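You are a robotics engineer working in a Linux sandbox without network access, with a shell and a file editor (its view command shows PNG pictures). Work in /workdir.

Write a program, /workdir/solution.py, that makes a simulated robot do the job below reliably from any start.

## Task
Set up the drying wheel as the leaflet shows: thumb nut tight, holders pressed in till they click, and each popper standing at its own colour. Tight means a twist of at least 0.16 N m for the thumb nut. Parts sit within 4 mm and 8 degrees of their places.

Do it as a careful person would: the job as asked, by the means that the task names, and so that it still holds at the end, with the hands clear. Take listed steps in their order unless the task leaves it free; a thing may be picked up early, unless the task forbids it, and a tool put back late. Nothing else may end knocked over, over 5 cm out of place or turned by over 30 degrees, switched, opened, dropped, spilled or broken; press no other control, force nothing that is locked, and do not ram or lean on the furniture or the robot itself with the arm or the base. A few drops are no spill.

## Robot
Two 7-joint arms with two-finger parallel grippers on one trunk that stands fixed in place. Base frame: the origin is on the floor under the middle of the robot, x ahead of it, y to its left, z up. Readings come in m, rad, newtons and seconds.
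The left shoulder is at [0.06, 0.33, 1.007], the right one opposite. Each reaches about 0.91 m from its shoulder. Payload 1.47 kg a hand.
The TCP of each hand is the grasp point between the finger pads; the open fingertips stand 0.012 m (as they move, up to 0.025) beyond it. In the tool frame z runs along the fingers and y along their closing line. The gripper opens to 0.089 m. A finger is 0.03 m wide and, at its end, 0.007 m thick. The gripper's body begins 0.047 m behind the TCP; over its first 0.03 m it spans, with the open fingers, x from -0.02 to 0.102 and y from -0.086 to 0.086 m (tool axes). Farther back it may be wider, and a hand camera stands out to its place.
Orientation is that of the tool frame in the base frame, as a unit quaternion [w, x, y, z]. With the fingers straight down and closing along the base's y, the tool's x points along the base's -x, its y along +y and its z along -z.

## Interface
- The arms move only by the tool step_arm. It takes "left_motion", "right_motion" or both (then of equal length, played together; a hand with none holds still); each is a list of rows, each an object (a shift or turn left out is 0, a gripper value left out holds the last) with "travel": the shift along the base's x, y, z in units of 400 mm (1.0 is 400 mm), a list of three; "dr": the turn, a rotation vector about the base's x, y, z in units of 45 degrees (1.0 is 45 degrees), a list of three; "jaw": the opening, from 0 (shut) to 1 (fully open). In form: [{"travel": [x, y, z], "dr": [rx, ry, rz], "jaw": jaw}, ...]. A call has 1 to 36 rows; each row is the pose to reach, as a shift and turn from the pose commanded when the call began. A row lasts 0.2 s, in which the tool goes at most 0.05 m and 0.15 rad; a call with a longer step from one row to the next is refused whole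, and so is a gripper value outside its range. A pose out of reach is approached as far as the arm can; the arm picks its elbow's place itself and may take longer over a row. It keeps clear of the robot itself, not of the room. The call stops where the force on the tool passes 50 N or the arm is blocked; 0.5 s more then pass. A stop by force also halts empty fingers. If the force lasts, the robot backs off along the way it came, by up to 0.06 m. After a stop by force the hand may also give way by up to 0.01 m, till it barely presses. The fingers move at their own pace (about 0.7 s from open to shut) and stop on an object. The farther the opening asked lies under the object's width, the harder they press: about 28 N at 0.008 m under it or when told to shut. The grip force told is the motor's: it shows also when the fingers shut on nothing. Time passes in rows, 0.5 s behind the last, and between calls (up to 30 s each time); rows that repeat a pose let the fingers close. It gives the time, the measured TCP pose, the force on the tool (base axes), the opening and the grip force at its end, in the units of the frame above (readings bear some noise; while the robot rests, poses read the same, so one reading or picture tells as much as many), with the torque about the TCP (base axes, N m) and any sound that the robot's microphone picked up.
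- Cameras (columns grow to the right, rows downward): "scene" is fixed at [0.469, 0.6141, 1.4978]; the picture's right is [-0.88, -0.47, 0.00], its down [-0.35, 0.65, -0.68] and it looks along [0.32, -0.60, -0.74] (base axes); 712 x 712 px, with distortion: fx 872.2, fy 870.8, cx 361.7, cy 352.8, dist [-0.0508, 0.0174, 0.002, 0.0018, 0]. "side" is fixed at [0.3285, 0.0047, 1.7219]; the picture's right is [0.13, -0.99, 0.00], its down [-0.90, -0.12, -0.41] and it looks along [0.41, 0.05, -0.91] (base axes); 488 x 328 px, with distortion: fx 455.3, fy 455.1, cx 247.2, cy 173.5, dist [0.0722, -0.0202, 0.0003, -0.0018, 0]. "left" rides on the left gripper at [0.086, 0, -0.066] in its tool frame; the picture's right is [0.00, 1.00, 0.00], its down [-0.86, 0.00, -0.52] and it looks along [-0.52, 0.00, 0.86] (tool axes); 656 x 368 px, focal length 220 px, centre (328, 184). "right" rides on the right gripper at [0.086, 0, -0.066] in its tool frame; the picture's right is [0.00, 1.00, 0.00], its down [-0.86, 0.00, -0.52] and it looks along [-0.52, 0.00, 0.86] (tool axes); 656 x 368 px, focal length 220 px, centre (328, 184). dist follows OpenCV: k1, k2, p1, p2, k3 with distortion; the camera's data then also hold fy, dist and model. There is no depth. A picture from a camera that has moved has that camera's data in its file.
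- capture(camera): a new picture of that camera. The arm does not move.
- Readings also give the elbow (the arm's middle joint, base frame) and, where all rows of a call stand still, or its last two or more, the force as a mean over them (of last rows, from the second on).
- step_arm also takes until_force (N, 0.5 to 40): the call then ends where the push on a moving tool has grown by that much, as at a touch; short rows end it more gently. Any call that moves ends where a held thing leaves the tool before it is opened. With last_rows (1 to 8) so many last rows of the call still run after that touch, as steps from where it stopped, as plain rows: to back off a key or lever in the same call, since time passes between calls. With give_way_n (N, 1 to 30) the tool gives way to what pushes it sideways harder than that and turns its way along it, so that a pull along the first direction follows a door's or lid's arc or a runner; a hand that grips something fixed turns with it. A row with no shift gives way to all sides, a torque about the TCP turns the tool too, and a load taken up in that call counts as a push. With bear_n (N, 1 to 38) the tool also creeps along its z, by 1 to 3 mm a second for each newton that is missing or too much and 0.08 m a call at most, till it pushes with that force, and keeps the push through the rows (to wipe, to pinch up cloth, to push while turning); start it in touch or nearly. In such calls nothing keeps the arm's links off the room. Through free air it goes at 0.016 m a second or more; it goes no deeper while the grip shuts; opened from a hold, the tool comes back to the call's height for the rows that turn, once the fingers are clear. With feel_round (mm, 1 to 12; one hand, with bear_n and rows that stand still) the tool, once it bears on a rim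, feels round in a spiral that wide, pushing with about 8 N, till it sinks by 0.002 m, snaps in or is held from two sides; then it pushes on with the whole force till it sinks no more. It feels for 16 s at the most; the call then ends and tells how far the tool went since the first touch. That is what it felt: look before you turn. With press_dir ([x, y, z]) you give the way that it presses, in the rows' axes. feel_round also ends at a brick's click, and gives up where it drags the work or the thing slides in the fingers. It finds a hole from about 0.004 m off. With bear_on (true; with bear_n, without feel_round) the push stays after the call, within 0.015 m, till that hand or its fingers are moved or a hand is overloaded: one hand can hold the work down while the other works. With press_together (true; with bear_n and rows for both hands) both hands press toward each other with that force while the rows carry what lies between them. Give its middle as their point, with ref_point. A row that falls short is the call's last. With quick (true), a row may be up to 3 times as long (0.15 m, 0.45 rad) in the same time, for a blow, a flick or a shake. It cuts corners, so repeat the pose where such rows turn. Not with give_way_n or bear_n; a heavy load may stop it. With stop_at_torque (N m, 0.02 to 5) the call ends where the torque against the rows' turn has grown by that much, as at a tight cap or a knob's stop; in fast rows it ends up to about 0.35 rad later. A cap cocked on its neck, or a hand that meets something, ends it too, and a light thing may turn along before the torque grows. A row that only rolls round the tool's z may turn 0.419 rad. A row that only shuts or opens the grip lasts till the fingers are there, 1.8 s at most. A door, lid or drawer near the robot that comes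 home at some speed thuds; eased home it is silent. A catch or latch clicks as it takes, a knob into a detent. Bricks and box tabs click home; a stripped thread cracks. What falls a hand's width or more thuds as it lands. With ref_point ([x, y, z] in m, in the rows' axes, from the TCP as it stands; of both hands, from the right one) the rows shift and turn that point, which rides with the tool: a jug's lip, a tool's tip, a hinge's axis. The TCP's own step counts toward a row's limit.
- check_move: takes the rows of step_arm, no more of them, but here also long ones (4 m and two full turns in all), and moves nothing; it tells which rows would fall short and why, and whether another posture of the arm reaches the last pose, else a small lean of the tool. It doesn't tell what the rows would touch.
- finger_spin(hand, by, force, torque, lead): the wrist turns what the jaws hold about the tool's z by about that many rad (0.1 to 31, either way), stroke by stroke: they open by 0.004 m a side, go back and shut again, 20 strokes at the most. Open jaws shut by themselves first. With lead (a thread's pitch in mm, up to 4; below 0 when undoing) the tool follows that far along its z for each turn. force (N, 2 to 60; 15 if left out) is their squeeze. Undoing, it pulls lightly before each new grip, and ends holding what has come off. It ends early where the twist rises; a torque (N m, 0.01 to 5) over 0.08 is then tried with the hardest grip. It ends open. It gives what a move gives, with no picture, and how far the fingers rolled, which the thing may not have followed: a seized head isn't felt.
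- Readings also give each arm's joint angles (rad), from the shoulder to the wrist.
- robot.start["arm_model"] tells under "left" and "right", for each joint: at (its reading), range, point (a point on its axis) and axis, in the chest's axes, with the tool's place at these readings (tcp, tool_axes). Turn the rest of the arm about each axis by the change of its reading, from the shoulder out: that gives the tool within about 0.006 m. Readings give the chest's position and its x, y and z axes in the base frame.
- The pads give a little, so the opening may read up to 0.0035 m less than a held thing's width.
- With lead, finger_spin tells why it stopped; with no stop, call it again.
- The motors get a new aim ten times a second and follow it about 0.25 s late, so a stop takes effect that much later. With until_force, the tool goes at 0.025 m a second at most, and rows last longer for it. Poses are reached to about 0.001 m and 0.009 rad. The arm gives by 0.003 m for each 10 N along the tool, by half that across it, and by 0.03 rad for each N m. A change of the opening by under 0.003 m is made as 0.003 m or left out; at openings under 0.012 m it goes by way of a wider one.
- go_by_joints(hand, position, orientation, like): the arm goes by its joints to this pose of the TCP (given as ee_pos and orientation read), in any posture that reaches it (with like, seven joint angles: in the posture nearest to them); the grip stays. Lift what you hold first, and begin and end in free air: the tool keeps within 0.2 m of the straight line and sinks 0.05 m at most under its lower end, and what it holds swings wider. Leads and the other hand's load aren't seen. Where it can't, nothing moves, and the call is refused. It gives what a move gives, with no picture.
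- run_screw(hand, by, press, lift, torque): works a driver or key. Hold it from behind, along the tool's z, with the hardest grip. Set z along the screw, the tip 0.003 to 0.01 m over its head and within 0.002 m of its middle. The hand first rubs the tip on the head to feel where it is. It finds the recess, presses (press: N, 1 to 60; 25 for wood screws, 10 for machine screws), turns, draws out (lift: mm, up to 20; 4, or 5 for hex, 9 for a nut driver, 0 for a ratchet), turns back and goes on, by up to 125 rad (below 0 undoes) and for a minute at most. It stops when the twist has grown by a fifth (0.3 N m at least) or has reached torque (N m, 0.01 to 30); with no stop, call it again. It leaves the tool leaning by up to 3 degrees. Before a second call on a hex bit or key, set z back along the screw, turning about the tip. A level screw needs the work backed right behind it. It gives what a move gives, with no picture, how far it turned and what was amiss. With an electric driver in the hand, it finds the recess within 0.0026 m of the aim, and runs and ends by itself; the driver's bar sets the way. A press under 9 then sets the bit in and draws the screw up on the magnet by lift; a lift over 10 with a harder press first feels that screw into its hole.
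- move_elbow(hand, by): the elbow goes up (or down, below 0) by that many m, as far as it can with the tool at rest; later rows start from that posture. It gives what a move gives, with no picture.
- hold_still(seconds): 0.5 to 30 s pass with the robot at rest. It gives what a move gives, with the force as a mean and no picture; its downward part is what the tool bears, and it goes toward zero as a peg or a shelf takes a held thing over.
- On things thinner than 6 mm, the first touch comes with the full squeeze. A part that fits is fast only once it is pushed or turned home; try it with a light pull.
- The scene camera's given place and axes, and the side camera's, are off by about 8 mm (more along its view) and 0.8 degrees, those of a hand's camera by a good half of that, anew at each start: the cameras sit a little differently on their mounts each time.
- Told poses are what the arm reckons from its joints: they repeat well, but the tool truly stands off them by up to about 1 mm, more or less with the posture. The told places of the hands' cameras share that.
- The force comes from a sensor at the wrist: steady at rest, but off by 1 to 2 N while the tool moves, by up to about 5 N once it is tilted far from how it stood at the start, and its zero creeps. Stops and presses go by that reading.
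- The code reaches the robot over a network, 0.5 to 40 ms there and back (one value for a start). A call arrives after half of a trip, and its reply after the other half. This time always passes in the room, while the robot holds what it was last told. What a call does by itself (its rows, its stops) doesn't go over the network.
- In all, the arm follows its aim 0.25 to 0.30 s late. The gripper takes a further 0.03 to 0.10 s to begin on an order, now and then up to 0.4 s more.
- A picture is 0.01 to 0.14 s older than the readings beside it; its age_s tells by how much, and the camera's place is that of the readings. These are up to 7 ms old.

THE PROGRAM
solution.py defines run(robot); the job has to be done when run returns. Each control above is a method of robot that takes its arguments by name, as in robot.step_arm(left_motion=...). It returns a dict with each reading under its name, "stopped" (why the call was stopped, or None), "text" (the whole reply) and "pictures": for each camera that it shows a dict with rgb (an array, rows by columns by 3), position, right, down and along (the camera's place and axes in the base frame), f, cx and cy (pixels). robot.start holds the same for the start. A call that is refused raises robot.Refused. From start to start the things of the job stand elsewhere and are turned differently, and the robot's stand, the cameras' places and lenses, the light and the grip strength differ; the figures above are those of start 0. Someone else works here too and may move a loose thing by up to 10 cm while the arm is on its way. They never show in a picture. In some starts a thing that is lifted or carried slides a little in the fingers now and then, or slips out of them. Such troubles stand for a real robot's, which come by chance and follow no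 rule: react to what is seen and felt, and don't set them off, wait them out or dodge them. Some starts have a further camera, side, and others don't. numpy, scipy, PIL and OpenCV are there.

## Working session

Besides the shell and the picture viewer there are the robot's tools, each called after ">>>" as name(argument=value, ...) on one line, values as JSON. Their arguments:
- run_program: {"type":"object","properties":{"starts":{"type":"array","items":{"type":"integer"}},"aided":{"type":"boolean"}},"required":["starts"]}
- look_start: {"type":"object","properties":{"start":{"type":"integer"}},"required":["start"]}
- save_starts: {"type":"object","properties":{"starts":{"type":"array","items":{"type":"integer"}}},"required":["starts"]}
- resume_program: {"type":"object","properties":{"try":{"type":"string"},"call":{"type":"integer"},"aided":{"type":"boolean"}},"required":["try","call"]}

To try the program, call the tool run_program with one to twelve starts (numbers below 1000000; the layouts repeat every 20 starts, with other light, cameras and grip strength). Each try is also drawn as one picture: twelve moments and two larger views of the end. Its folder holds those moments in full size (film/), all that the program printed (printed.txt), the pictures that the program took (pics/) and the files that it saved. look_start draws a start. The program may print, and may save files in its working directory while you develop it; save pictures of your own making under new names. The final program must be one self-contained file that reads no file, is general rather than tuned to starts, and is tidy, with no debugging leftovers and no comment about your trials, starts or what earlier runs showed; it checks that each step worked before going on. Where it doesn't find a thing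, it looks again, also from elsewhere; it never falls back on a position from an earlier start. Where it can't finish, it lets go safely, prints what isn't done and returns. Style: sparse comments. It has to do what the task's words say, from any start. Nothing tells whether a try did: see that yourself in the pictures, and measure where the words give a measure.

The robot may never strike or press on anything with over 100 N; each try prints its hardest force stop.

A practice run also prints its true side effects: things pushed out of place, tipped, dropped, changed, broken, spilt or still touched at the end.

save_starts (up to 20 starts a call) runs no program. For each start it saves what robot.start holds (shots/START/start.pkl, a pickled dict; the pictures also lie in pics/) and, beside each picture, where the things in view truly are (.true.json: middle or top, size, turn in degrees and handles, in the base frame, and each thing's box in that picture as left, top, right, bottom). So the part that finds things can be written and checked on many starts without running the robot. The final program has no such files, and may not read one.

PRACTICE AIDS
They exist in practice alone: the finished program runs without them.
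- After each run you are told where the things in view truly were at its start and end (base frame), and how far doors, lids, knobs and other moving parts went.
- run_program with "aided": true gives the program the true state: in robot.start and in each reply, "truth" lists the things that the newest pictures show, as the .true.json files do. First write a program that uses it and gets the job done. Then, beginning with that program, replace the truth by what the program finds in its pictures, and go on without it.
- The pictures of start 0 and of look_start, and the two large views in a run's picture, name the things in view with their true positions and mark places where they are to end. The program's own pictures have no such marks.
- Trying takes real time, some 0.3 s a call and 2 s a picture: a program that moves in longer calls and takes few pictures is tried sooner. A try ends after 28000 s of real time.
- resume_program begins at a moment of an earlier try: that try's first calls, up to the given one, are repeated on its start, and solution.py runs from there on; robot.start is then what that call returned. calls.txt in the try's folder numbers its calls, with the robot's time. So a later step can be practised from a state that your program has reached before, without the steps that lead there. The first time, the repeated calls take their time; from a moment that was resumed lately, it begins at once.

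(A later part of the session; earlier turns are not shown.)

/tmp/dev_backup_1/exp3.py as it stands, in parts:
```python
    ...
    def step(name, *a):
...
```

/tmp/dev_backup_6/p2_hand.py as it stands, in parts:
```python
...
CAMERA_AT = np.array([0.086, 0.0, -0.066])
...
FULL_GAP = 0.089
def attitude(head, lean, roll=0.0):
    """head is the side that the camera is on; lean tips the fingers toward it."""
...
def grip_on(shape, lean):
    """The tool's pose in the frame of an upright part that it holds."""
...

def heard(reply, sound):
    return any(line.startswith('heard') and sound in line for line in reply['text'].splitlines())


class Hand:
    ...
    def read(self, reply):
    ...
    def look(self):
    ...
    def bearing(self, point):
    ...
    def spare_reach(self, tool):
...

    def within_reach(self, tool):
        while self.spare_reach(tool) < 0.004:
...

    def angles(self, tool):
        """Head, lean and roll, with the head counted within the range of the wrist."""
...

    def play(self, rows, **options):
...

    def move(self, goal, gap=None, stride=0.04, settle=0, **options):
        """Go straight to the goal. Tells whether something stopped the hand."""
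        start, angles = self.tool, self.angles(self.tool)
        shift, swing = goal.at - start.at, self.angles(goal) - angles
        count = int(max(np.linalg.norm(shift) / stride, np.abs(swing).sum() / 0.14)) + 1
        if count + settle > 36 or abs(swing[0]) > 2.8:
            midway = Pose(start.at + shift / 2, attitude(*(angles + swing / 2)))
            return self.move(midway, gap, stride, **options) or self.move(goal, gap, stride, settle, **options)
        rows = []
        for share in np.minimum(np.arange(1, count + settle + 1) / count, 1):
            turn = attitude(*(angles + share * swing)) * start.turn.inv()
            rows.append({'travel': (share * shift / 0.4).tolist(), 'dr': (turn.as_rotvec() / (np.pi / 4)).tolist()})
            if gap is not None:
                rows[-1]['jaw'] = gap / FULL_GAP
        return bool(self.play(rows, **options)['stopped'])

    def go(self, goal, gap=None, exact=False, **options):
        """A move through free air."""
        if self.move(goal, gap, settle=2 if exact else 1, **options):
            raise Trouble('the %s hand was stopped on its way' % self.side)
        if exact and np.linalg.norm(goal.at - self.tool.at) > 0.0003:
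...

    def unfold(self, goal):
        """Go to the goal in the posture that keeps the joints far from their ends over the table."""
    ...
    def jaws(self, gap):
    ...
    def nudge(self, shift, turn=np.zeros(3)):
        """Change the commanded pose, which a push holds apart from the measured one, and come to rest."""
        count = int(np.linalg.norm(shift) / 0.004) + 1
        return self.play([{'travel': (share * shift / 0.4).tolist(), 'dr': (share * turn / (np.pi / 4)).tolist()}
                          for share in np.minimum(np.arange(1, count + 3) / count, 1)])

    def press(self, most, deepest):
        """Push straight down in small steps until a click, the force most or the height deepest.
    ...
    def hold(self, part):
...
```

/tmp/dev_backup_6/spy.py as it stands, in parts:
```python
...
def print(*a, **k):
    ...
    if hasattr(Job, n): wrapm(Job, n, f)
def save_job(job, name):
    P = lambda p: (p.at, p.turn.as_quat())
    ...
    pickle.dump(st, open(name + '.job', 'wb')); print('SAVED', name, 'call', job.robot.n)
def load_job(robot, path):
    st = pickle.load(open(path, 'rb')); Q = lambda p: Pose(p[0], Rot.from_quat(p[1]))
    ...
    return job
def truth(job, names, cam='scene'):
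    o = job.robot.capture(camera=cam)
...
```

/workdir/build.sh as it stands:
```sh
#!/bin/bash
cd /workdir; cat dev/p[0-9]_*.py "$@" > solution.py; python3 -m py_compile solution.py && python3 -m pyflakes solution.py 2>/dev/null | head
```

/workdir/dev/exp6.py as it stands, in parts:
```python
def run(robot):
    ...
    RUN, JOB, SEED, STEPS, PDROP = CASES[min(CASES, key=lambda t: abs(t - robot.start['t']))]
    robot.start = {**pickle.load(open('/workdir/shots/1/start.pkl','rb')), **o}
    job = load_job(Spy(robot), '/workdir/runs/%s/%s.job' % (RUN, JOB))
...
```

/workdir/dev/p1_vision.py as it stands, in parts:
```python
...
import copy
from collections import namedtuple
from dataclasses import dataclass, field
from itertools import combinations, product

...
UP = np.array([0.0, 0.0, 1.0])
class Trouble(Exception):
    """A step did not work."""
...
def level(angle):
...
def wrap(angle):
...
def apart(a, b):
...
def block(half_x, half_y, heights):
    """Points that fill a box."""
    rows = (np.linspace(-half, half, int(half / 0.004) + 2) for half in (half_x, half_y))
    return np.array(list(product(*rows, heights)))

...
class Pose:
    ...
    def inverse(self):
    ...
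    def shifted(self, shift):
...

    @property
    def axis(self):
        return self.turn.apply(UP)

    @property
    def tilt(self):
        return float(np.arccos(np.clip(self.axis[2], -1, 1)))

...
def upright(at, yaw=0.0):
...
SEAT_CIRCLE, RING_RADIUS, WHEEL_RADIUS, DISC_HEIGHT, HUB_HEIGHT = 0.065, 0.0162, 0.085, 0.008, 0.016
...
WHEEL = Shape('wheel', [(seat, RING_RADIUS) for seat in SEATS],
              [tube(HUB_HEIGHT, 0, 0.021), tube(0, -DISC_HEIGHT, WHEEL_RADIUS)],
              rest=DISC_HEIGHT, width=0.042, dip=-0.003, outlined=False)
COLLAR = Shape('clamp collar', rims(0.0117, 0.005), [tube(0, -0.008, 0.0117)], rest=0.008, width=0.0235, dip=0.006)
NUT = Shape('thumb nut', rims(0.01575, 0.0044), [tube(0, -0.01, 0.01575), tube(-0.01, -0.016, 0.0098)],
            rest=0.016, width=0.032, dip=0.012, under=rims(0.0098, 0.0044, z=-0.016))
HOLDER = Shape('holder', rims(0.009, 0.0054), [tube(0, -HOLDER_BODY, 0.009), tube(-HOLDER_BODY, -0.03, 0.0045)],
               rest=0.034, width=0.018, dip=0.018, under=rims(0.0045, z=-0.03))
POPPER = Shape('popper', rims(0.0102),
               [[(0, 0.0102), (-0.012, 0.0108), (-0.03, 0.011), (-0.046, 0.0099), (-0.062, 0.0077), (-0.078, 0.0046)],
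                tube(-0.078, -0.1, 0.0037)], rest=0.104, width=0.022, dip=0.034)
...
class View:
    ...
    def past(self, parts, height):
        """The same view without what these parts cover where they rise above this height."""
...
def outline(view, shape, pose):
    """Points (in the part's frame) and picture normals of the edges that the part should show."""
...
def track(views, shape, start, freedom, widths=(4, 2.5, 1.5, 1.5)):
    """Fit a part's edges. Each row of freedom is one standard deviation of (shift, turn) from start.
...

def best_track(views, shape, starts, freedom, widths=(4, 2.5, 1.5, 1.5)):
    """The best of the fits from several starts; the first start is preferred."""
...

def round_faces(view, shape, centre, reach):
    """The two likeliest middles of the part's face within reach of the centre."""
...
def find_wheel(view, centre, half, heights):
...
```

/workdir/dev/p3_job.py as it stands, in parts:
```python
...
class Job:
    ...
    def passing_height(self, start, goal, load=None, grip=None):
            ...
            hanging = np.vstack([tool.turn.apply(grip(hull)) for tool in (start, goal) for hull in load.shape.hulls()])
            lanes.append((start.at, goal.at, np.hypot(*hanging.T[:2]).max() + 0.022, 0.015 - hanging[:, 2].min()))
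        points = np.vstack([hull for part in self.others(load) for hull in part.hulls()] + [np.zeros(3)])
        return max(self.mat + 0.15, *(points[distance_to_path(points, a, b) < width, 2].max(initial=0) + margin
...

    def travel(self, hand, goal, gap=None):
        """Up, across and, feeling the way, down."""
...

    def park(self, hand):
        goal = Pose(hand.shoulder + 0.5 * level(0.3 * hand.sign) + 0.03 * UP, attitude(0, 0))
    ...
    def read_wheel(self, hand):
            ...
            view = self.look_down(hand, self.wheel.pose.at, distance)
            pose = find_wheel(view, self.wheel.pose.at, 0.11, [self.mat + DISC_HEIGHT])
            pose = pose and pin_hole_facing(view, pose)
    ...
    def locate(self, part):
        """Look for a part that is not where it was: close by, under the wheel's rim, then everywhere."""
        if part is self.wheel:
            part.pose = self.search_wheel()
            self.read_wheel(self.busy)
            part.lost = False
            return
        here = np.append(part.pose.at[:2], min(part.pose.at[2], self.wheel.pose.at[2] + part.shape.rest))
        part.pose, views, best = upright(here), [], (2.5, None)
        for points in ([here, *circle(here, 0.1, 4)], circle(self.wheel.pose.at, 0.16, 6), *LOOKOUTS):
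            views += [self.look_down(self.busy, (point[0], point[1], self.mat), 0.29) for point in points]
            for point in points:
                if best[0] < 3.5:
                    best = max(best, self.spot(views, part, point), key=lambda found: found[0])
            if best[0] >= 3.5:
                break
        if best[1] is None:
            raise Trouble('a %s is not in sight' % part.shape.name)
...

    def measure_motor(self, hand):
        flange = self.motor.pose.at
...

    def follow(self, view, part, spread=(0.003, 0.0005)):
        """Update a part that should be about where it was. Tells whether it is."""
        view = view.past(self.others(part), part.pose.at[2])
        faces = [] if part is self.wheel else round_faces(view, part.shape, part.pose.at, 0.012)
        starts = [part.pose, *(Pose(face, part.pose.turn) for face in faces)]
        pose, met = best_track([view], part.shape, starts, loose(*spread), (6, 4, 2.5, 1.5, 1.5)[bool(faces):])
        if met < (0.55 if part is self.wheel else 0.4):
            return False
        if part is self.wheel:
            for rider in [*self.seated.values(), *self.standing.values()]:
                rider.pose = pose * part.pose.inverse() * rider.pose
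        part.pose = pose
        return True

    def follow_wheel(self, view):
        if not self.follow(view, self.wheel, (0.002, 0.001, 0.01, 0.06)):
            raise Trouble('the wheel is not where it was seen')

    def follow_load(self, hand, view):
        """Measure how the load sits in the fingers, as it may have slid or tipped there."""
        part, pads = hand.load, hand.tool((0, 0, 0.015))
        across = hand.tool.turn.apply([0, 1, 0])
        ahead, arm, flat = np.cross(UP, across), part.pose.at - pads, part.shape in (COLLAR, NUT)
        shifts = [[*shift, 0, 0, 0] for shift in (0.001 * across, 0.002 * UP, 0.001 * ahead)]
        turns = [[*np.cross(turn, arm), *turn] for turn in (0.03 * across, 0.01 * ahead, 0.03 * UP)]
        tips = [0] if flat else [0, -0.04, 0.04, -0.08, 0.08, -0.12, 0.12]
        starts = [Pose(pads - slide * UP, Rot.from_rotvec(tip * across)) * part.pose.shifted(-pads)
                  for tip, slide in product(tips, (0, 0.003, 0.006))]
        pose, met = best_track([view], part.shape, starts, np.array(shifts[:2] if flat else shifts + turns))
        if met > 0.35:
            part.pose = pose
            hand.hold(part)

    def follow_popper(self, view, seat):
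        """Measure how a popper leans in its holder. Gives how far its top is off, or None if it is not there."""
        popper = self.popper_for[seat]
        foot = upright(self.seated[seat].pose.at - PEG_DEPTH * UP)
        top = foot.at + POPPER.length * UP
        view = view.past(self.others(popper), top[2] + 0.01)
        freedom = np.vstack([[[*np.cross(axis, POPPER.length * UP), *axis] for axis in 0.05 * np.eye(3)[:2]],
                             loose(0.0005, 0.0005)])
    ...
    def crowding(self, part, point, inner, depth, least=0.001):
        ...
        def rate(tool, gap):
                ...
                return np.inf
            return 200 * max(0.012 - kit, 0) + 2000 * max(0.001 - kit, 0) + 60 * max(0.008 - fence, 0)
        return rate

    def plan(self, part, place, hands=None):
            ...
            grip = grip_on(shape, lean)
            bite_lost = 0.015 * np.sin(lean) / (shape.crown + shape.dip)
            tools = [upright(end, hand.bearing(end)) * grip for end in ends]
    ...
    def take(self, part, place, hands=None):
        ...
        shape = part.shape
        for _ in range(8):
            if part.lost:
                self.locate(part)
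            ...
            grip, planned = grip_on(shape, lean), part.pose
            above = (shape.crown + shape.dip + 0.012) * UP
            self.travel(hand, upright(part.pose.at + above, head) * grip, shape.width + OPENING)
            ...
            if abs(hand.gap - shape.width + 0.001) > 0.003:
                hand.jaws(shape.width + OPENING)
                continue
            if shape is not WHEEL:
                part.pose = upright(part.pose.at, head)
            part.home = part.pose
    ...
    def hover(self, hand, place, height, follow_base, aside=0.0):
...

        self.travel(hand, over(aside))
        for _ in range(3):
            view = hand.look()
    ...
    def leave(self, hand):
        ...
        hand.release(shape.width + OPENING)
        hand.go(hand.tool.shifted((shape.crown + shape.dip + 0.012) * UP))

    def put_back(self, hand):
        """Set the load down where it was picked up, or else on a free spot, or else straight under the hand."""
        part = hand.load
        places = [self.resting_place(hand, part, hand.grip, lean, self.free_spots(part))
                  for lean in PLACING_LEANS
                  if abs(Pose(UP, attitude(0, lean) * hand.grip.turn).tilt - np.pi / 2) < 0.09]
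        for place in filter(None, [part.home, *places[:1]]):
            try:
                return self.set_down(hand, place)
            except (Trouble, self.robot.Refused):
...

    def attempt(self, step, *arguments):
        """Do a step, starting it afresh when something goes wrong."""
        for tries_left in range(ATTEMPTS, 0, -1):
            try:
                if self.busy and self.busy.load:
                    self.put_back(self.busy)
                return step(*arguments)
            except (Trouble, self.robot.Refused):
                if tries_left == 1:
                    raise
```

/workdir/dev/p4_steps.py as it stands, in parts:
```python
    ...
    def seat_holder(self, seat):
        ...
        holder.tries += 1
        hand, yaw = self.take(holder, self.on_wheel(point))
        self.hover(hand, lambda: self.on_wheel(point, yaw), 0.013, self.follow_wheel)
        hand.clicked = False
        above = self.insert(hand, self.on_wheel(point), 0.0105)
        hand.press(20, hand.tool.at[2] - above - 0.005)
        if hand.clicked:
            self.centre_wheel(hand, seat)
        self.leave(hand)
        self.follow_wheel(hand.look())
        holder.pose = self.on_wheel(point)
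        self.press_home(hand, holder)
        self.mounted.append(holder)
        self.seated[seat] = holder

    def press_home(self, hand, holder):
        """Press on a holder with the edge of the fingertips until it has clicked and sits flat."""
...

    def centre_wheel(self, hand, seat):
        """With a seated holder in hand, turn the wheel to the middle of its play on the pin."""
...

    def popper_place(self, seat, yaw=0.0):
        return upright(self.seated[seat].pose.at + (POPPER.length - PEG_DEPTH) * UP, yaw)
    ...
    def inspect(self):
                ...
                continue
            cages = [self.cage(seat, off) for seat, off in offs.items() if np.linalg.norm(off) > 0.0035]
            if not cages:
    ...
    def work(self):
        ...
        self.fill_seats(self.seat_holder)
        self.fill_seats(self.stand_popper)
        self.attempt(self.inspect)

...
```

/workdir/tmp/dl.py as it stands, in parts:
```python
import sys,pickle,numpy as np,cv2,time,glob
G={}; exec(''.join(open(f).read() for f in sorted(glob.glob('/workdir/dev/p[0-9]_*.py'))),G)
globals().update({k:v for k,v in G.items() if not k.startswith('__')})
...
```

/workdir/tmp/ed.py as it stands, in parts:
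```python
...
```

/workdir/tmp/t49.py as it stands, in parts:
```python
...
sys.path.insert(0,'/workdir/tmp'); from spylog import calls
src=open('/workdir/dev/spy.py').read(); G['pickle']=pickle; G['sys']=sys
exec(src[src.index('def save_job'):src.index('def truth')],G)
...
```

```bash
cd /workdir; cp -r dev /tmp/dev_backup_7; cat > tmp/t65.py <<'E'
import pickle, numpy as np, glob
from scipy.spatial.transform import Rotation as Rot
np.set_printoptions(precision=3, suppress=True, linewidth=200)
runs=[]
for p in sorted(glob.glob('runs/038*/spy.pkl')+glob.glob('runs/040*/spy.pkl')):
    f=open(p,'rb'); L=[]
    while True:
        try: name,kw,o=pickle.load(f)
        except Exception: break
        if name!='capture': L.append((name,kw,{k:v for k,v in o.items() if k!='pictures'}))
    runs.append(L)
for alpha in (1,0.5,0.4,0.3,0.2):
  for keep in (0,1):
    R={}
    for L in runs:
      for side in ('left','right'):
        Q=lambda o:Rot.from_quat(np.roll(o[side+'_orientation'],-1))
        at=np.array(L[0][2][side+'_ee_pos']); q=Q(L[0][2])
        for name,kw,o in L[1:]:
            m=np.array(o[side+'_ee_pos'])
            if name=='step_arm' and side+'_motion' in kw:
                r=kw[side+'_motion'][-1]; tr=np.array(r.get('travel',[0,0,0]))*.4
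                pa=at+tr; pq=Rot.from_rotvec(np.array(r.get('dr',[0,0,0]))*np.pi/4)*q
                e=m-pa; er=(Q(o)*pq.inv()).as_rotvec()
                kind='touch' if kw.get('until_force') in (3,2.5) else None
                if kind: R.setdefault(kind,[]).append(np.r_[e[:2]*1e3,np.degrees(er[:2])])
                if not o['stopped'] and np.linalg.norm(e)<0.0015 and (keep or 'travel' in r):
                    R.setdefault('free',[]).append(np.r_[e[:2]*1e3,np.degrees(er[:2])])
                    at=pa+alpha*e; q=Rot.from_rotvec(alpha*er)*pq; continue
                if not o['stopped'] and 'travel' in r and abs(o[side+'_contact_force'][2])<2: R.setdefault('big',[]).append(np.r_[e[:2]*1e3,np.degrees(er[:2])])
            elif name=='step_arm': continue
            at,q=m,Q(o)
    print(alpha,keep,*['%s n=%d %s'%(k,len(v),1.48*np.median(np.abs(v),0)) for k,v in R.items()])
E
python3 tmp/t65.py
```

```text
1 0 free n=3120 [0.375 0.421 0.139 0.144] touch n=280 [0.3   0.444 0.038 0.038] big n=178 [6.098 3.228 0.807 1.756]
1 1 free n=3559 [0.303 0.348 0.111 0.117] touch n=280 [0.3   0.444 0.038 0.038] big n=178 [6.098 3.228 0.807 1.756]
0.5 0 free n=3136 [0.327 0.373 0.127 0.14 ] touch n=280 [0.312 0.347 0.091 0.12 ] big n=163 [6.238 3.277 0.818 1.813]
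0.5 1 free n=3577 [0.296 0.332 0.112 0.123] touch n=280 [0.308 0.344 0.091 0.119] big n=162 [6.245 3.299 0.82  1.819]
0.4 0 free n=3136 [0.325 0.363 0.126 0.141] touch n=280 [0.311 0.331 0.108 0.129] big n=163 [6.238 3.288 0.823 1.813]
0.4 1 free n=3580 [0.296 0.325 0.117 0.125] touch n=280 [0.309 0.33  0.103 0.129] big n=159 [6.277 3.321 0.829 1.826]
0.3 0 free n=3133 [0.321 0.357 0.13  0.144] touch n=280 [0.342 0.313 0.124 0.146] big n=166 [6.207 3.26  0.813 1.777]
0.3 1 free n=3576 [0.296 0.318 0.12  0.132] touch n=280 [0.344 0.32  0.122 0.143] big n=163 [6.234 3.302 0.818 1.782]
0.2 0 free n=3134 [0.324 0.359 0.134 0.147] touch n=280 [0.327 0.298 0.143 0.157] big n=165 [6.18  3.273 0.824 1.773]
0.2 1 free n=3577 [0.296 0.324 0.131 0.138] touch n=280 [0.349 0.298 0.141 0.155] big n=162 [6.206 3.297 0.83  1.793]
```

```bash
cd /workdir; cat > tmp/t66.py <<'E'
import glob,re,pickle,numpy as np
from scipy.spatial.transform import Rotation as Rot
for r in sorted(glob.glob('runs/038*')+glob.glob('runs/040*')):
    out=[]
    for name in ['mount_wheel','mount_collar','start_nut','tighten_nut']+['seat_holder%d'%k for k in range(6)]+['inspect']:
        try: st=pickle.load(open(r+'/'+name+'.job','rb'))
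        except Exception: continue
        y={n:np.degrees(Rot.from_quat(p[1]).as_euler('ZYX')[0]) for n,p,c in st['parts'] if n in('wheel','motor')}
        out.append((len(st['mounted']),round(y['wheel'],1)))
    print(r[5:],'motor %.1f'%y['motor'],[b for a,b in sorted(out,key=lambda x:x[0])])
    mets=[float(m) for m in re.findall(r'follow wheel True met ([\d.]+)',open(r+'/log.txt').read())]
    print('    wheel met min %.2f 10%% %.2f med %.2f'%(min(mets),np.percentile(mets,10),np.median(mets)))
E
python3 tmp/t66.py; grep -l loads.pkl tmp/*.py; python3 - <<'E'
import pickle
L=pickle.load(open('/workdir/tmp/loads.pkl','rb')); print(len(L), type(L[0]), L[0].keys() if hasattr(L[0],'keys') else len(L[0]))
E
```

```text
038_start26 motor 179.4 [np.float64(179.4), np.float64(179.7), np.float64(179.7), np.float64(179.6), np.float64(179.5), np.float64(-179.7), np.float64(178.7), np.float64(179.3), np.float64(180.0), np.float64(179.6), np.float64(179.0)]
    wheel met min 0.92 10% 0.97 med 1.00
038_start27 motor 178.8 [np.float64(178.6), np.float64(178.1), np.float64(178.3), np.float64(178.2), np.float64(178.3), np.float64(178.7), np.float64(177.5), np.float64(179.3), np.float64(178.0), np.float64(178.8), np.float64(-179.2)]
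    wheel met min 0.96 10% 0.98 med 1.00
038_start28 motor -179.9 [np.float64(179.7), np.float64(179.7), np.float64(179.7), np.float64(179.6), np.float64(179.3), np.float64(-179.4), np.float64(-178.8), np.float64(-179.1), np.float64(-179.6), np.float64(-179.3), np.float64(179.6)]
    wheel met min 0.92 10% 0.97 med 1.00
038_start29 motor 179.5 [np.float64(178.8), np.float64(178.7), np.float64(178.7), np.float64(178.6), np.float64(178.6), np.float64(179.0), np.float64(179.0), np.float64(-180.0), np.float64(179.8), np.float64(-179.3), np.float64(179.7)]
    wheel met min 0.93 10% 0.98 med 1.00
038_start30 motor 178.6 [np.float64(178.5), np.float64(178.3), np.float64(178.3), np.float64(178.2), np.float64(177.9), np.float64(179.1), np.float64(177.9), np.float64(179.0), np.float64(179.0), np.float64(179.7), np.float64(-179.4)]
    wheel met min 0.94 10% 0.98 med 1.00
038_start31 motor 178.6 [np.float64(178.6), np.float64(178.5), np.float64(178.5), np.float64(178.4), np.float64(178.6), np.float64(179.4), np.float64(178.3), np.float64(178.7), np.float64(179.2), np.float64(179.6), np.float64(-179.2)]
    wheel met min 0.90 10% 0.96 med 0.99
040_start32 motor 179.8 [np.float64(-179.9), np.float64(179.8), np.float64(179.8), np.float64(179.7), np.float64(179.8), np.float64(-179.9), np.float64(179.0), np.float64(179.9), np.float64(179.4), np.float64(-178.6), np.float64(-178.4)]
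    wheel met min 0.94 10% 0.97 med 1.00
040_start33 motor 179.9 [np.float64(179.7), np.float64(179.7), np.float64(179.8), np.float64(179.7), np.float64(179.4), np.float64(-179.4), np.float64(179.3), np.float64(-180.0), np.float64(-180.0)]
    wheel met min 0.99 10% 1.00 med 1.00
040_start40 motor 178.8 [np.float64(178.8), np.float64(178.3), np.float64(178.3), np.float64(178.2), np.float64(178.3), np.float64(178.5), np.float64(178.4), np.float64(179.9), np.float64(178.0), np.float64(179.1), np.float64(178.2)]
    wheel met min 0.91 10% 0.95 med 1.00
040_start43 motor 178.4 [np.float64(177.8), np.float64(177.8), np.float64(177.8), np.float64(177.8), np.float64(178.0), np.float64(178.0), np.float64(178.0), np.float64(178.9), np.float64(-180.0), np.float64(-178.5), np.float64(-178.4)]
    wheel met min 0.97 10% 0.98 med 1.00
tmp/t22.py
tmp/t23.py
78 <class 'dict'> dict_keys(['run', 'n', 'shape', 'prior', 'tool', 'gap', 'truth', 'view', 'wheel', 'old'])
```

```bash
cd /workdir; cat > /tmp/e1.py <<'E'
exec(open('/workdir/tmp/ed.py').read())
rep(V,'''    @property
    def radius(self):''','''    @property
    def bite(self):
        """How far the fingers reach down over it."""
        return self.crown + self.dip

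    @property
    def radius(self):''')
sub(V,'def best_track','def round_faces','''def best_track(views, shape, starts, freedom, widths=(4, 2.5, 1.5, 1.5), favour=0.04):
    """The best of the fits from several starts; the first start is favoured."""
    fits = [track(views, shape, start, freedom, widths) for start in starts]
    return max(fits, key=lambda fit: fit[1] + favour * (fit is fits[0]))


''')
rep(V,'from collections import namedtuple\n','from collections import namedtuple\nfrom contextlib import suppress\n')
sub(H,'    def within_reach','    def angles','''    def within_reach(self, tool, spare=0.004):
        while self.spare_reach(tool) < spare:
            tool = tool.shifted(-0.002 * level(self.bearing(tool.at)))
        return tool

''')
sub(H,'    def move(self','    def go(self','''    def move(self, goal, gap=None, stride=0.04, settle=0, **options):
        """Go to the goal, as straight as the arm's reach allows. Tells whether something stopped the hand."""
        start, angles = self.tool, self.angles(self.tool)
        shift, swing = goal.at - start.at, self.angles(goal) - angles
        spare = min(self.spare_reach(start), self.spare_reach(goal), 0.005) - 0.001

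        def between(share):
            return self.within_reach(Pose(start.at + share * shift, attitude(*(angles + share * swing))), spare)

        count = int(max(np.linalg.norm(shift) / stride, np.abs(swing).sum() / 0.14)) + 1
        path = [between(share) for share in np.linspace(0, 1, count + 1)]
        longest = max(np.linalg.norm(b.at - a.at) for a, b in zip(path, path[1:]))
        if count + settle > 36 or abs(swing[0]) > 2.8 or longest > 0.049:
            return self.move(between(0.5), gap, stride, **options) or self.move(goal, gap, stride, settle, **options)
        jaw = {} if gap is None else {'jaw': gap / FULL_GAP}
        rows = [{**row(pose.at - start.at, (pose.turn * start.turn.inv()).as_rotvec()), **jaw}
                for pose in path[1:] + [goal] * settle]
        return bool(self.play(rows, **options)['stopped'])

''')
rep(H,'''def heard(reply''','''def row(shift, turn):
    return {'travel': (shift / 0.4).tolist(), 'dr': (turn / (np.pi / 4)).tolist()}


def heard(reply''')
rep(H,'''        return self.play([{'travel': (share * shift / 0.4).tolist(), 'dr': (share * turn / (np.pi / 4)).tolist()}
                          for share in np.minimum(np.arange(1, count + 3) / count, 1)])
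''','''        shares = np.minimum(np.arange(1, count + 3) / count, 1)
        return self.play([row(share * shift, share * turn) for share in shares])
''')
rep(H,'''    rows''','''    rows''') if False else None
rep(V,'''    rows = (np.linspace(-half, half, int(half / 0.004) + 2) for half in (half_x, half_y))
    return np.array(list(product(*rows, heights)))''','''    steps = (np.linspace(-half, half, int(half / 0.004) + 2) for half in (half_x, half_y))
    return np.array(list(product(*steps, heights)))''')

# ---- job
rep(J,'''            lanes.append((start.at, goal.at, np.hypot(*hanging.T[:2]).max() + 0.022, 0.015 - hanging[:, 2].min()))
''','''            sag = 0.6 * load.shape.bite - hanging[:, 2].min()  # it may slide down in the fingers
            lanes.append((start.at, goal.at, np.hypot(*hanging.T[:2]).max() + 0.022, sag + 0.015))
''')
sub(J,'    def travel(self','    def park(self','''    def cross(self, hand, goal, gap=None):
        """Up, and across to the goal or over it. Tells whether the goal lies lower."""
        height = self.passing_height(hand.tool, goal, hand.load, hand.grip)
        if hand.tool.at[2] < height - 0.002:
            hand.go(hand.within_reach(hand.tool.shifted((height - hand.tool.at[2]) * UP)))
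        lower = goal.at[2] < height
        hand.go(hand.within_reach(goal.shifted((height - goal.at[2]) * UP)) if lower else goal, gap)
        return lower

    def travel(self, hand, goal, gap=None):
        if self.cross(hand, goal, gap):
            hand.descend(goal)

''')
rep(H,'''    def unfold(self''','''    def descend(self, goal):
        """A move that feels its way."""
        self.go(goal, stride=0.005, until_force=10)

    def unfold(self''')
sub(J,'''        if part is self.wheel:
            part.pose = self.search_wheel()''','''        here = np.append''','''        if part is self.wheel:
            return self.locate_wheel()
''')
rep(J,'''            views += [self.look_down(self.busy, (point[0], point[1], self.mat), 0.29) for point in points]
            for point in points:
                if best[0] < 3.5:
''','''            for point in points:
                with suppress(Trouble):
                    views.append(self.look_down(self.busy, (point[0], point[1], self.mat), 0.29))
            for point in points:
                if views and best[0] < 3.5:
''')
rep(J,'''    def measure_motor(self''','''    def locate_wheel(self):
        wheel = self.wheel
        if wheel in self.mounted:
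            view = self.look_down(self.busy, wheel.pose.at, 0.24)
            pose = find_wheel(view, wheel.pose.at, 0.11, wheel.pose.at[2:]) or self.search_wheel()
            self.move_wheel(facing_like(pose, wheel.pose), self.mounted)
        else:
            wheel.pose = self.search_wheel()
            self.read_wheel(self.busy)
        wheel.lost = False

    def move_wheel(self, pose, riders):
        change = pose * self.wheel.pose.inverse()
        for part in {self.wheel, *riders}:
            part.pose = change * part.pose

    def measure_motor(self''')
sub(J,'    def follow(self','    def follow_popper(self','''    def follow(self, view, part, spread=(0.003, 0.0005)):
        """Update a part that should be about where it was. False if the view shows that it is not there."""
        view = view.past(self.others(part), part.pose.at[2])
        if part is self.wheel:
            return self.fit_wheel(view, spread)
        faces = round_faces(view, part.shape, part.pose.at, 0.012)
        starts = [part.pose, *(Pose(face, part.pose.turn) for face in faces)]
        pose, met = best_track([view], part.shape, starts, loose(*spread))
        if met > 0.4:
            part.pose = pose
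        return met > 0.4 or len(outline(view, part.shape, part.pose)[0]) < 25

    def fit_wheel(self, view, spread):
        """The wheel has some play on its pin, so it may have turned."""
        best = (None, 0.55)
        for yaw in (0, -0.07, 0.07, -0.14, 0.14, -0.21, 0.21):
            if best[1] < 0.85:
                fit = track([view], WHEEL, self.wheel.pose * upright(np.zeros(3), yaw), loose(*spread),
                            (6, 4, 2.5, 1.5, 1.5))
                best = max(best, fit, key=lambda fit: fit[1])
        if best[0]:
            self.move_wheel(best[0], [*self.seated.values(), *self.standing.values()])
        return best[0] is not None

    def follow_wheel(self, view):
        self.wheel.lost = not self.follow(view, self.wheel, (0.002, 0.001, 0.01, 0.06))
        if self.wheel.lost:
            raise Trouble('the wheel is not where it was seen')

    def follow_load(self, hand, view):
        """Measure how the load sits in the fingers, as it may have slid or tipped there."""
        part, pads = hand.load, hand.tool((0, 0, 0.015))
        across = hand.tool.turn.apply([0, 1, 0])
        ahead, arm, flat = np.cross(UP, across), part.pose.at - pads, part.shape in (COLLAR, NUT)
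        shifts = [[*shift, 0, 0, 0] for shift in (0.001 * across, 0.002 * UP, 0.001 * ahead)]
        turns = [[*np.cross(turn, arm), *turn] for turn in (0.03 * across, 0.01 * ahead, 0.03 * UP)]
        freedom = np.array(shifts[:2] if flat else shifts + turns)
        slides = [part.pose.shifted(-slide * UP) for slide in np.arange(0, part.shape.bite + 0.001, 0.003)]
        pose, met = best_track([view], part.shape, slides, freedom)
        if not flat:
            tips = [Pose(pads, Rot.from_rotvec(tip * across)) * pose.shifted(-pads)
                    for tip in (0, -0.04, 0.04, -0.08, 0.08, -0.14, 0.14, -0.2, 0.2)]
            pose, met = best_track([view], part.shape, tips, freedom, favour=0.1)
        if met > 0.35:
            part.pose = pose
            hand.hold(part)

''')
rep(J,'''            return 200 * max(0.012 - kit, 0) + 2000 * max(0.001 - kit, 0) + 60 * max(0.008 - fence, 0)
        return rate
''','''            cost = 200 * max(0.012 - kit, 0) + 2000 * max(0.001 - kit, 0) + 60 * max(0.008 - fence, 0)
            return cost + 1.5 * self.behind_wheel(point, tool(CAMERA_AT))
        return rate

    def behind_wheel(self, point, eye):
        disc = self.wheel.pose.at
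        return (point[2] + 0.01 < disc[2] < eye[2]
                and apart(point + (eye - point) * (disc[2] - point[2]) / (eye[2] - point[2]), disc) < WHEEL_RADIUS)
''')
rep(J,'0.015 * np.sin(lean) / (shape.crown + shape.dip)','0.015 * np.sin(lean) / shape.bite')
rep(J,'above = (shape.crown + shape.dip + 0.012) * UP','above = (shape.bite + 0.012) * UP')
rep(J,'hand.tool.shifted((shape.crown + shape.dip + 0.012) * UP)','hand.tool.shifted((shape.bite + 0.012) * UP)')
rep(J,'''                hand.jaws(shape.width + OPENING)
                continue
''','''                hand.jaws(shape.width + OPENING)
                part.lost = True
                continue
''')
rep(J,'''        self.travel(hand, over(aside))
        for _ in range(3):''','''        self.cross(hand, over(aside))
        self.follow_load(hand, hand.look())
        hand.descend(over(aside))
        for _ in range(3):''')
sub(J,'    def put_back(self','        for place in filter','''    def put_back(self, hand):
        """Set the load down where it was picked up, or else on a free spot, or else straight under the hand."""
        part = hand.load
        leans = [lean for lean in PLACING_LEANS
                 if abs(Pose(UP, attitude(0, lean) * hand.grip.turn).tilt - np.pi / 2) < 0.09]
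        if part.shape is not POPPER and part.pose.tilt < 0.05:
            leans = [hand.angles(hand.tool)[1]]
        places = [self.resting_place(hand, part, hand.grip, lean, self.free_spots(part)) for lean in leans[:1]]
''')
rep(J,"filter(None, [part.home, *places[:1]])","filter(None, [part.home, *places])")
sub(J,'    def attempt(self',None,'''    def attempt(self, step, *arguments):
        """Do a step, starting it afresh when something goes wrong."""
        for tries in range(ATTEMPTS):
            try:
                if self.busy and self.busy.load:
                    self.put_back(self.busy)
                if tries and self.wheel:
                    with suppress(Trouble, self.robot.Refused):
                        self.park(self.busy)
                    if self.wheel.lost:
                        self.locate_wheel()
                return step(*arguments)
            except (Trouble, self.robot.Refused) as trouble:
                if tries == ATTEMPTS - 1:
                    raise
                print('Trying again: %s.' % trouble)

''')

# ---- steps
sub(S,'''        hand, yaw = self.take(holder''','''        self.mounted.append(holder)''','''        hand, yaw = self.take(holder, self.on_wheel(point))
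        hand.clicked = False
        if not any(self.start_peg(hand, point, yaw) for _ in range(3)):
            raise Trouble('a holder does not enter its hole')
        self.leave(hand)
        view = hand.look()
        self.follow_wheel(view)
        holder.pose = self.on_wheel(point + (0 if hand.clicked else 0.004) * UP)
        holder.lost = not self.follow(view, holder, (0.0005, 0.004))
        if holder.lost or apart(holder.pose.at, self.on_wheel(point).at) > 0.004:
            holder.lost = True
            raise Trouble('a holder does not stand in its hole')
        holder.pose = self.on_wheel(point)
        self.press_home(hand, holder)
''')
rep(S,'''    def press_home(self''','''    def start_peg(self, hand, point, yaw):
        """Push the holder in hand into its hole. Tells whether it has gone in far enough to be let go."""
        self.hover(hand, lambda: self.on_wheel(point, yaw), 0.013, self.follow_wheel)
        above = self.insert(hand, self.on_wheel(point), 0.0105)
        touch = hand.tool.at[2]
        hand.press(20, touch - above - 0.005)
        return hand.clicked or touch - hand.tool.at[2] > 0.0016

    def press_home(self''')
sub(S,'    def centre_wheel(self','    def popper_place(self','''    def centre_wheel(self):
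        """Turn the wheel, by one of its holders, to the middle of its play on the pin."""
        self.follow_wheel(self.look_down(self.busy, self.wheel.pose.at, 0.22))
        angle = np.clip(wrap(self.motor.pose.yaw - self.wheel.pose.yaw), -0.12, 0.12)
        holder = min(self.seated.values(), key=lambda part: part.pose.at[0])
        cost, *way = self.plan(holder, holder.pose)
        if abs(angle) < 0.025 or not np.isfinite(cost):
            return
        hand, lean, head, _ = way
        self.use(hand)
        tool = upright(holder.pose.at, head) * grip_on(HOLDER, lean)
        self.travel(hand, tool.shifted(0.03 * UP), HOLDER.width + OPENING)
        hand.descend(tool)
        hand.jaws(0)
        hand.nudge(angle * np.cross(UP, holder.pose.at - self.wheel.pose.at), angle * UP)
        hand.jaws(HOLDER.width + OPENING)
        hand.go(hand.tool.shifted(0.03 * UP))
        self.follow_wheel(hand.look())

''')
rep(S,'''        self.fill_seats(self.stand_popper)
''','''        self.attempt(self.centre_wheel)
        self.fill_seats(self.stand_popper)
''')
rep(S,'''        for _ in range(8):
            for seat in set''','''        for allowed in np.linspace(0.0035, 0.006, 9):
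            for seat in set''')
rep(S,'np.linalg.norm(off) > 0.0035]','np.linalg.norm(off) > allowed]')
E
python3 /tmp/e1.py && ./build.sh && python3 tmp/unused.py; awk 'length>120{print FILENAME": "FNR}' dev/p[1-4]*.py; grep -n "\brow\b" dev/p[1-4]*.py; cat tmp/t23.py
```

```text
once run 1681
once __call__ 52
once __mul__ 55
dev/p1_vision.py:340:    """Fit a part's edges. Each row of freedom is one standard deviation of (shift, turn) from start.
dev/p2_hand.py:98:def row(shift, turn):
dev/p2_hand.py:170:        rows = [{**row(pose.at - start.at, (pose.turn * start.turn.inv()).as_rotvec()), **jaw}
dev/p2_hand.py:204:        return self.play([row(share * shift, share * turn) for share in shares])
dev/p3_job.py:407:            picks, puts = (np.array([cost(k, head) for head in row]) for k, row in enumerate((first, second)))
import sys,pickle,numpy as np
G={}; exec(''.join(open('/workdir/dev/'+f).read() for f in ('p1_vision.py','p2_hand.py')),G)
globals().update({k:v for k,v in G.items() if not k.startswith('__')})
np.set_printoptions(precision=1,suppress=True,linewidth=200)
L=pickle.load(open('/workdir/tmp/loads.pkl','rb'))
S={s.name:s for s in (WHEEL,COLLAR,NUT,HOLDER,POPPER)}; Q=lambda p:Pose(p[0],Rot.from_quat(p[1]))
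def view_of(r):
    v=View.__new__(View); v.__dict__.update(r['view']); v.rgb=v.rgb.astype(np.float32); return v
def err(r,pose):
    sh=S[r['shape']]; mid=pose((0,0,(sh.crown+(0.006 if sh is POPPER else 0)-sh.length)/2))
    t=min(r['truth'],key=lambda t:np.linalg.norm(np.array(t['centre'])-mid)); return mid-t['centre'],t['tilt']
if __name__=='__main__':
    res={}
    for r in L:
        sh=S[r['shape']]
        if sh is WHEEL: continue
        v=view_of(r); tool=Q(r['tool']); prior=Q(r['prior']); x,y,_=tool.turn.as_matrix().T
        if err(r,prior)[1]>5: continue
        w,_=track([v],WHEEL,Q(r['wheel']),loose(0.002,0.001,0.01,0.06))
        we=w.at-[t for t in r['truth'] if 'wheel' in t['name']][0]['centre']
        fr=np.array([[*(0.001*y),0,0,0],[0,0,0.002,0,0,0],[*(0.001*level(np.arctan2(x[1],x[0]))),0,0,0]])
        alts={'prior':prior,'old':Q(r['old']),'y':track([v],sh,prior,fr[:1])[0],'yz':track([v],sh,prior,fr[:2])[0],'yx':track([v],sh,prior,fr[[0,2]])[0]}
        h=level(np.arctan2(x[1],x[0]))
        for k,p in alts.items():
            e=err(r,p)[0]; rel=e-we
            res.setdefault((r['shape'],k),[]).append([e@h,e@y,e[2],rel@h,rel@y])
    for k,v in sorted(res.items()):
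        v=np.array(v)*1000; print('%-24s'%(k,),len(v),'mean',v.mean(0),'rms',np.sqrt((v**2).mean(0)).round(2).tolist(),'max',np.abs(v).max(0))
```

```bash
cd /workdir; cat > /tmp/e2.py <<'E'
exec(open('/workdir/tmp/ed.py').read())
s=open(H).read().replace('def row(','def motion_row(').replace('{**row(','{**motion_row(').replace('[row(share','[motion_row(share'); open(H,'w').write(s)
rep(J,"pose, met = best_track([view], part.shape, starts, loose(*spread))","pose, met = best_track([view], part.shape, starts, loose(*spread), (6, 4, 2.5, 1.5, 1.5)[bool(faces):])")
rep(J,"find_wheel(view, self.wheel.pose.at, 0.11, [self.mat + DISC_HEIGHT])","find_wheel(view, self.wheel.pose.at, 0.11, self.wheel.pose.at[2:])")
E
python3 /tmp/e2.py; ./build.sh; ls runs/*/survey.job | tr '\n' ' '; ls shots | tr '\n' ' '; python3 - <<'E'
import json,glob
f=sorted(glob.glob('/workdir/shots/3/pics/*.true.json'))
print(f); t=json.load(open(f[0])); print(str(t)[:1500])
E
```

```text
runs/023_start3/survey.job runs/023_start5/survey.job runs/024_start12/survey.job runs/024_start13/survey.job runs/024_start14/survey.job runs/024_start15/survey.job runs/024_start16/survey.job runs/024_start17/survey.job runs/024_start18/survey.job runs/024_start19/survey.job runs/026_start20/survey.job runs/026_start21/survey.job runs/026_start22/survey.job runs/026_start23/survey.job runs/038_start26/survey.job runs/038_start27/survey.job runs/038_start28/survey.job runs/038_start29/survey.job runs/038_start30/survey.job runs/038_start31/survey.job runs/040_start32/survey.job runs/040_start33/survey.job runs/040_start40/survey.job runs/040_start43/survey.job 0 1 10 11 12 13 14 15 16 17 18 19 2 3 4 5 6 7 8 9 ['/workdir/shots/3/pics/000_left.true.json', '/workdir/shots/3/pics/000_right.true.json', '/workdir/shots/3/pics/000_scene.true.json',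 '/workdir/shots/3/pics/000_side.true.json']
{'time_s': 0.0, 'things': [{'name': 'turner motor', 'centre': [0.676, 0.025, 0.801], 'size': [0.11, 0.11, 0.103], 'yaw': -90.0, 'tilt': 0, 'foot_top_z': [0.749, 0.852], 'box': [199, 215, 267, 267]}, {'name': 'drying wheel', 'centre': [0.756, -0.155, 0.761], 'size': [0.17, 0.17, 0.024], 'yaw': -150.0, 'tilt': 0, 'foot_top_z': [0.749, 0.773], 'box': [133, 232, 198, 281]}, {'name': 'clamp collar', 'centre': [0.596, -0.11, 0.753], 'size': [0.024, 0.024, 0.008], 'yaw': -90.0, 'tilt': 0, 'foot_top_z': [0.749, 0.757], 'box': [158, 201, 173, 212]}, {'name': 'popper', 'centre': [0.741, 0.215, 0.806], 'size': [0.022, 0.022, 0.106], 'yaw': 60.0, 'tilt': 0, 'foot_top_z': [0.753, 0.859], 'box': [319, 258, 330, 297]}, {'name': 'popper', 'centre': [0.811, 0.27, 0.806], 'size': [0.022, 0.022, 0.106], 'yaw': 85.0, 'tilt': 0, 'foot_top_z': [0.753, 0.859], 'box': [344, 285, 355, 316]}, {'name': 'popper', 'centre': [0.741, 0.16, 0.806], 'size': [0.022, 0.022, 0.106], 'yaw': 110.0, 'tilt': 0, 'foot_top_z': [0.753, 0.859], 'box': [292, 258, 304, 297]}, {'name': 'popper', 'centre': [0.811, 0.16, 0.806], 'size': [0.022, 0.022, 0.106], 'yaw': 60.0, 'tilt': 0, 'foot_top_z': [0.753, 0.859], 'box': [295, 277, 306, 316]}, {'name': 'popper', 'centre': [0.811, 0.215, 0.806], 'size': [0.022, 0.022, 0.106], 'yaw': 85.0, 'tilt': 0, 'foot_top_z': [0.753, 0.859], 'box': [319, 296, 330, 316]}, {'name': 'popper', 'centre': [0.741, 0.27, 0.806], 'size': [0.022, 0.022, 0.106], 'yaw': 110.0, 'tilt': 0, 'foot_top_z':
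```

```bash
cd /workdir; cat > tmp/seq.py <<'E'
import sys,pickle,numpy as np,glob,time
def env(d='/workdir/dev'):
    G={}; exec(''.join(open(f).read() for f in sorted(glob.glob(d+'/p[0-9]_*.py'))),G)
    src=open('/workdir/dev/spy.py').read(); G['pickle']=pickle; G['sys']=sys
    exec(src[src.index('def save_job'):src.index('def truth')],G); return G
class FakeRobot:
    start=pickle.load(open('/workdir/shots/1/start.pkl','rb')); Refused=KeyError
def sequence(G,path):
    g=lambda n:G[n]; job=G['load_job'](FakeRobot(),path); UP=G['UP']; out=[]
    def do(part,place,hands=None):
        c,*w=job.plan(part,place,hands); out.append((part.shape.name[:3],c,w and w[0].side[0],w and round(np.degrees(w[1]))))
        if w: job.busy=w[0]
        part.pose=place; job.mounted.append(part)
    do(job.wheel,job.motor.pose.shifted(0.008*UP))
    do(job.spares(g('COLLAR'))[0],job.on_wheel(0.024*UP))
    do(job.spares(g('NUT'))[0],job.on_wheel(0.04*UP),[min(job.hands,key=lambda h:G['apart'](h.shoulder,job.wheel.pose.at))])
    seats=sorted(range(6),key=lambda s:-job.wheel.pose(G['SEATS'][s])[0])
    for s in seats:
        pl=job.on_wheel(G['SEATS'][s]+0.022*UP); h=min(job.spares(g('HOLDER')),key=lambda p:job.plan(p,pl)[0]); do(h,pl); job.seated[s]=h
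    for s in seats: do(job.popper_for[s],job.popper_place(s))
    return out
if __name__=='__main__':
    A,B=env('/tmp/dev_backup_7'),env()
    for p in sys.argv[1:]:
        a,b=sequence(A,p),sequence(B,p)
        print(p.split('/')[1],' '.join('%s%s%s:%.1f'%(x[0][0],x[2],x[3],x[1])+('' if x[2:]==y[2:] and abs(x[1]-y[1])<.3 else '>%s%s:%.1f'%(y[2],y[3],y[1])) for x,y in zip(a,b)),flush=True)
E
(OMP_NUM_THREADS=1 python3 tmp/seq.py runs/024*/survey.job runs/023_start5/survey.job > /tmp/o1 2>&1 &  OMP_NUM_THREADS=1 python3 tmp/seq.py runs/026*/survey.job runs/038*/survey.job > /tmp/o2 2>&1; wait); cat /tmp/o1 /tmp/o2
```

```text
024_start12 wr16:3.4>r20:3.5 cl4:1.0 tl12:2.4 hl12:0.8 hl16:1.0 hl0:0.1 hl8:0.8>l12:0.9 hl0:0.1 hl0:0.5 pl16:0.7 pl28:2.1 pl8:0.4 pl28:1.1>l32:1.3 pl24:1.1>l28:1.1 pl16:0.7
024_start13 wr16:3.4>r20:3.5 cl4:1.0 tl12:2.5 hl12:0.8 hl16:1.0 hl0:0.1 hl8:0.8>l12:0.9 hl0:0.1 hl0:0.5 pl16:0.7 pl28:2.2 pl8:0.4 pl28:1.1>l32:1.3 pl24:1.0>l28:1.1 pl16:0.7
024_start14 wr16:3.4>r20:3.5 cl4:1.0 tl12:2.4 hl12:0.8 hl16:1.0 hl0:0.1 hl8:0.7>l12:0.9 hl0:0.1 hl0:0.5 pl12:0.7>l16:0.7 pl28:2.1 pl8:0.4 pl28:1.1>l32:1.3 pl24:1.1>l28:1.1 pl16:0.7
024_start15 wr16:3.4>r20:3.5 cl4:1.0 tl12:2.4 hl12:0.8 hl16:1.0 hl0:0.1 hl8:0.8>l12:0.9 hl0:0.1 hl0:0.5 pl12:0.7>l16:0.7 pl28:2.2 pl8:0.4 pl28:1.1>l32:1.3 pl24:1.1>l28:1.1 pl16:0.7
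024_start16 wr16:3.4>r20:3.5 cl4:1.0 tl12:2.4 hl12:0.8 hl16:1.0 hl0:0.1 hl8:0.8>l12:0.9 hl0:0.1 hl0:0.5 pl16:0.7 pl28:2.1>l32:2.2 pl8:0.4 pl28:1.1>l32:1.3 pl24:1.1>l28:1.1 pl16:0.7
024_start17 wr16:3.4>r20:3.5 cl4:1.0 tl12:2.5 hl12:0.8 hl16:1.0 hl0:0.1 hl8:0.8>l12:0.9 hl0:0.1 hl0:0.5 pl16:0.7 pl28:2.0>l32:2.1 pl8:0.4 pl28:1.1>l32:1.3 pl24:1.1>l28:1.1 pl16:0.7
024_start18 wr16:3.4>r20:3.5 cl4:1.0 tl12:2.5 hl12:0.8 hl16:1.0 hl0:0.1 hl8:0.8>l12:0.9 hl0:0.1 hl0:0.5 pl16:0.7 pl28:2.2>l32:2.2 pl8:0.4 pl28:1.1>l32:1.3 pl24:1.1>l28:1.1 pl16:0.7
024_start19 wr16:3.4>r20:3.5 cl4:1.0 tl12:2.4 hl12:0.8 hl16:1.0 hl0:0.1 hl8:0.8>l12:0.9 hl0:0.1 hl0:0.5 pl16:0.7 pl28:1.9 pl8:0.4 pl28:1.1>l32:1.3 pl24:1.0>l28:1.1 pl16:0.7
023_start5 wr12:1.6>r16:1.6 cl4:1.0 tl12:2.5 hl12:0.8 hl16:1.0 hl0:0.1 hl8:0.9>l12:0.9 hl0:0.1 hl0:0.5 pl12:0.6>l16:0.7 pl28:1.4 pl28:1.2 pl20:1.1>l28:1.2 pl28:1.1 pl12:0.5
026_start20 wr16:3.4>r20:3.5 cl4:1.0 tl12:2.4 hl12:0.8 hl16:1.0 hl0:0.1 hl8:0.7 hl0:0.1 hl0:0.5 pl12:0.7>l16:0.7 pl28:2.0 pl8:0.4 pl28:1.1>l32:1.3 pl24:1.0>l28:1.1 pl16:0.7
026_start21 wr16:3.4>r20:3.5 cl4:1.0 tl12:2.5 hl12:0.8 hl16:1.0 hl0:0.1 hl8:0.8>l12:0.9 hl0:0.1 hl0:0.5 pl16:0.7 pl28:2.1>l32:2.2 pl8:0.4 pl28:1.1>l32:1.3 pl24:1.1>l28:1.1 pl16:0.7
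026_start22 wr16:3.4>r20:3.5 cl4:1.0 tl12:2.5 hl12:0.8 hl16:1.0 hl0:0.1 hl8:0.8>l12:0.9 hl0:0.1 hl0:0.5 pl16:0.7 pl28:2.1 pl8:0.4 pl28:1.1>l32:1.3 pl24:1.0>l28:1.1 pl16:0.7
026_start23 wr16:3.4>r20:3.5 cl4:1.0 tl12:2.5 hl12:0.8 hl16:1.0 hl0:0.1 hl8:0.8>l12:0.9 hl0:0.1 hl0:0.5 pl16:0.7 pl28:2.1>l32:2.2 pl8:0.4 pl28:1.1>l32:1.3 pl24:1.1>l28:1.1 pl16:0.7
038_start26 wr16:3.4>r20:3.5 cl4:1.0 tl12:2.4 hl12:0.8 hl16:1.0 hl0:0.1 hl8:0.8>l12:0.9 hl0:0.1 hl0:0.5 pl12:0.7>l16:0.7 pl28:2.1 pl8:0.4 pl28:1.1>l32:1.3 pl24:1.1>l28:1.1 pl16:0.7
038_start27 wr16:3.3>r20:3.4 cl4:1.0 tl12:2.5 hl12:0.8 hl16:1.0 hl0:0.1 hl8:0.8>l12:0.9 hl0:0.1 hl0:0.5 pl12:0.7>l16:0.7 pl28:2.1 pl8:0.4 pl28:1.1>l32:1.3 pl24:1.0>l28:1.1 pl16:0.7
038_start28 wr16:3.4 cl4:1.0 tl12:2.4 hl12:0.8 hl16:1.0 hl0:0.1 hl8:0.8>l12:0.9 hl0:0.1 hl0:0.5 pl12:0.7>l16:0.7 pl28:1.9 pl8:0.4 pl28:1.1>l32:1.3 pl24:1.0>l28:1.1 pl16:0.7
038_start29 wr16:3.4>r20:3.5 cl4:1.0 tl12:2.5 hl12:0.8 hl16:1.0 hl0:0.1 hl8:0.8>l12:0.9 hl0:0.1 hl0:0.5 pl16:0.7 pl28:2.1>l32:2.2 pl8:0.4 pl28:1.1>l32:1.3 pl24:1.1>l28:1.1 pl16:0.7
038_start30 wr12:2.8>r16:2.9 cl0:0.4 tl12:2.3 hl8:0.6 hl16:1.0 hl0:0.1 hl8:0.6 hl0:0.1 hl0:0.4 pl12:0.6>l16:0.7 pl28:2.2 pl8:0.4 pl28:1.1>l32:1.3 pl24:1.1>l28:1.1 pl16:0.7
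038_start31 wr16:3.4>r20:3.5 cl4:1.0 tl12:2.5 hl12:0.8 hl16:1.0 hl0:0.1 hl8:0.8>l12:0.9 hl0:0.1 hl0:0.5 pl16:0.7 pl28:2.1>l32:2.2 pl8:0.4 pl28:1.2>l32:1.3 pl28:1.1 pl16:0.7
```

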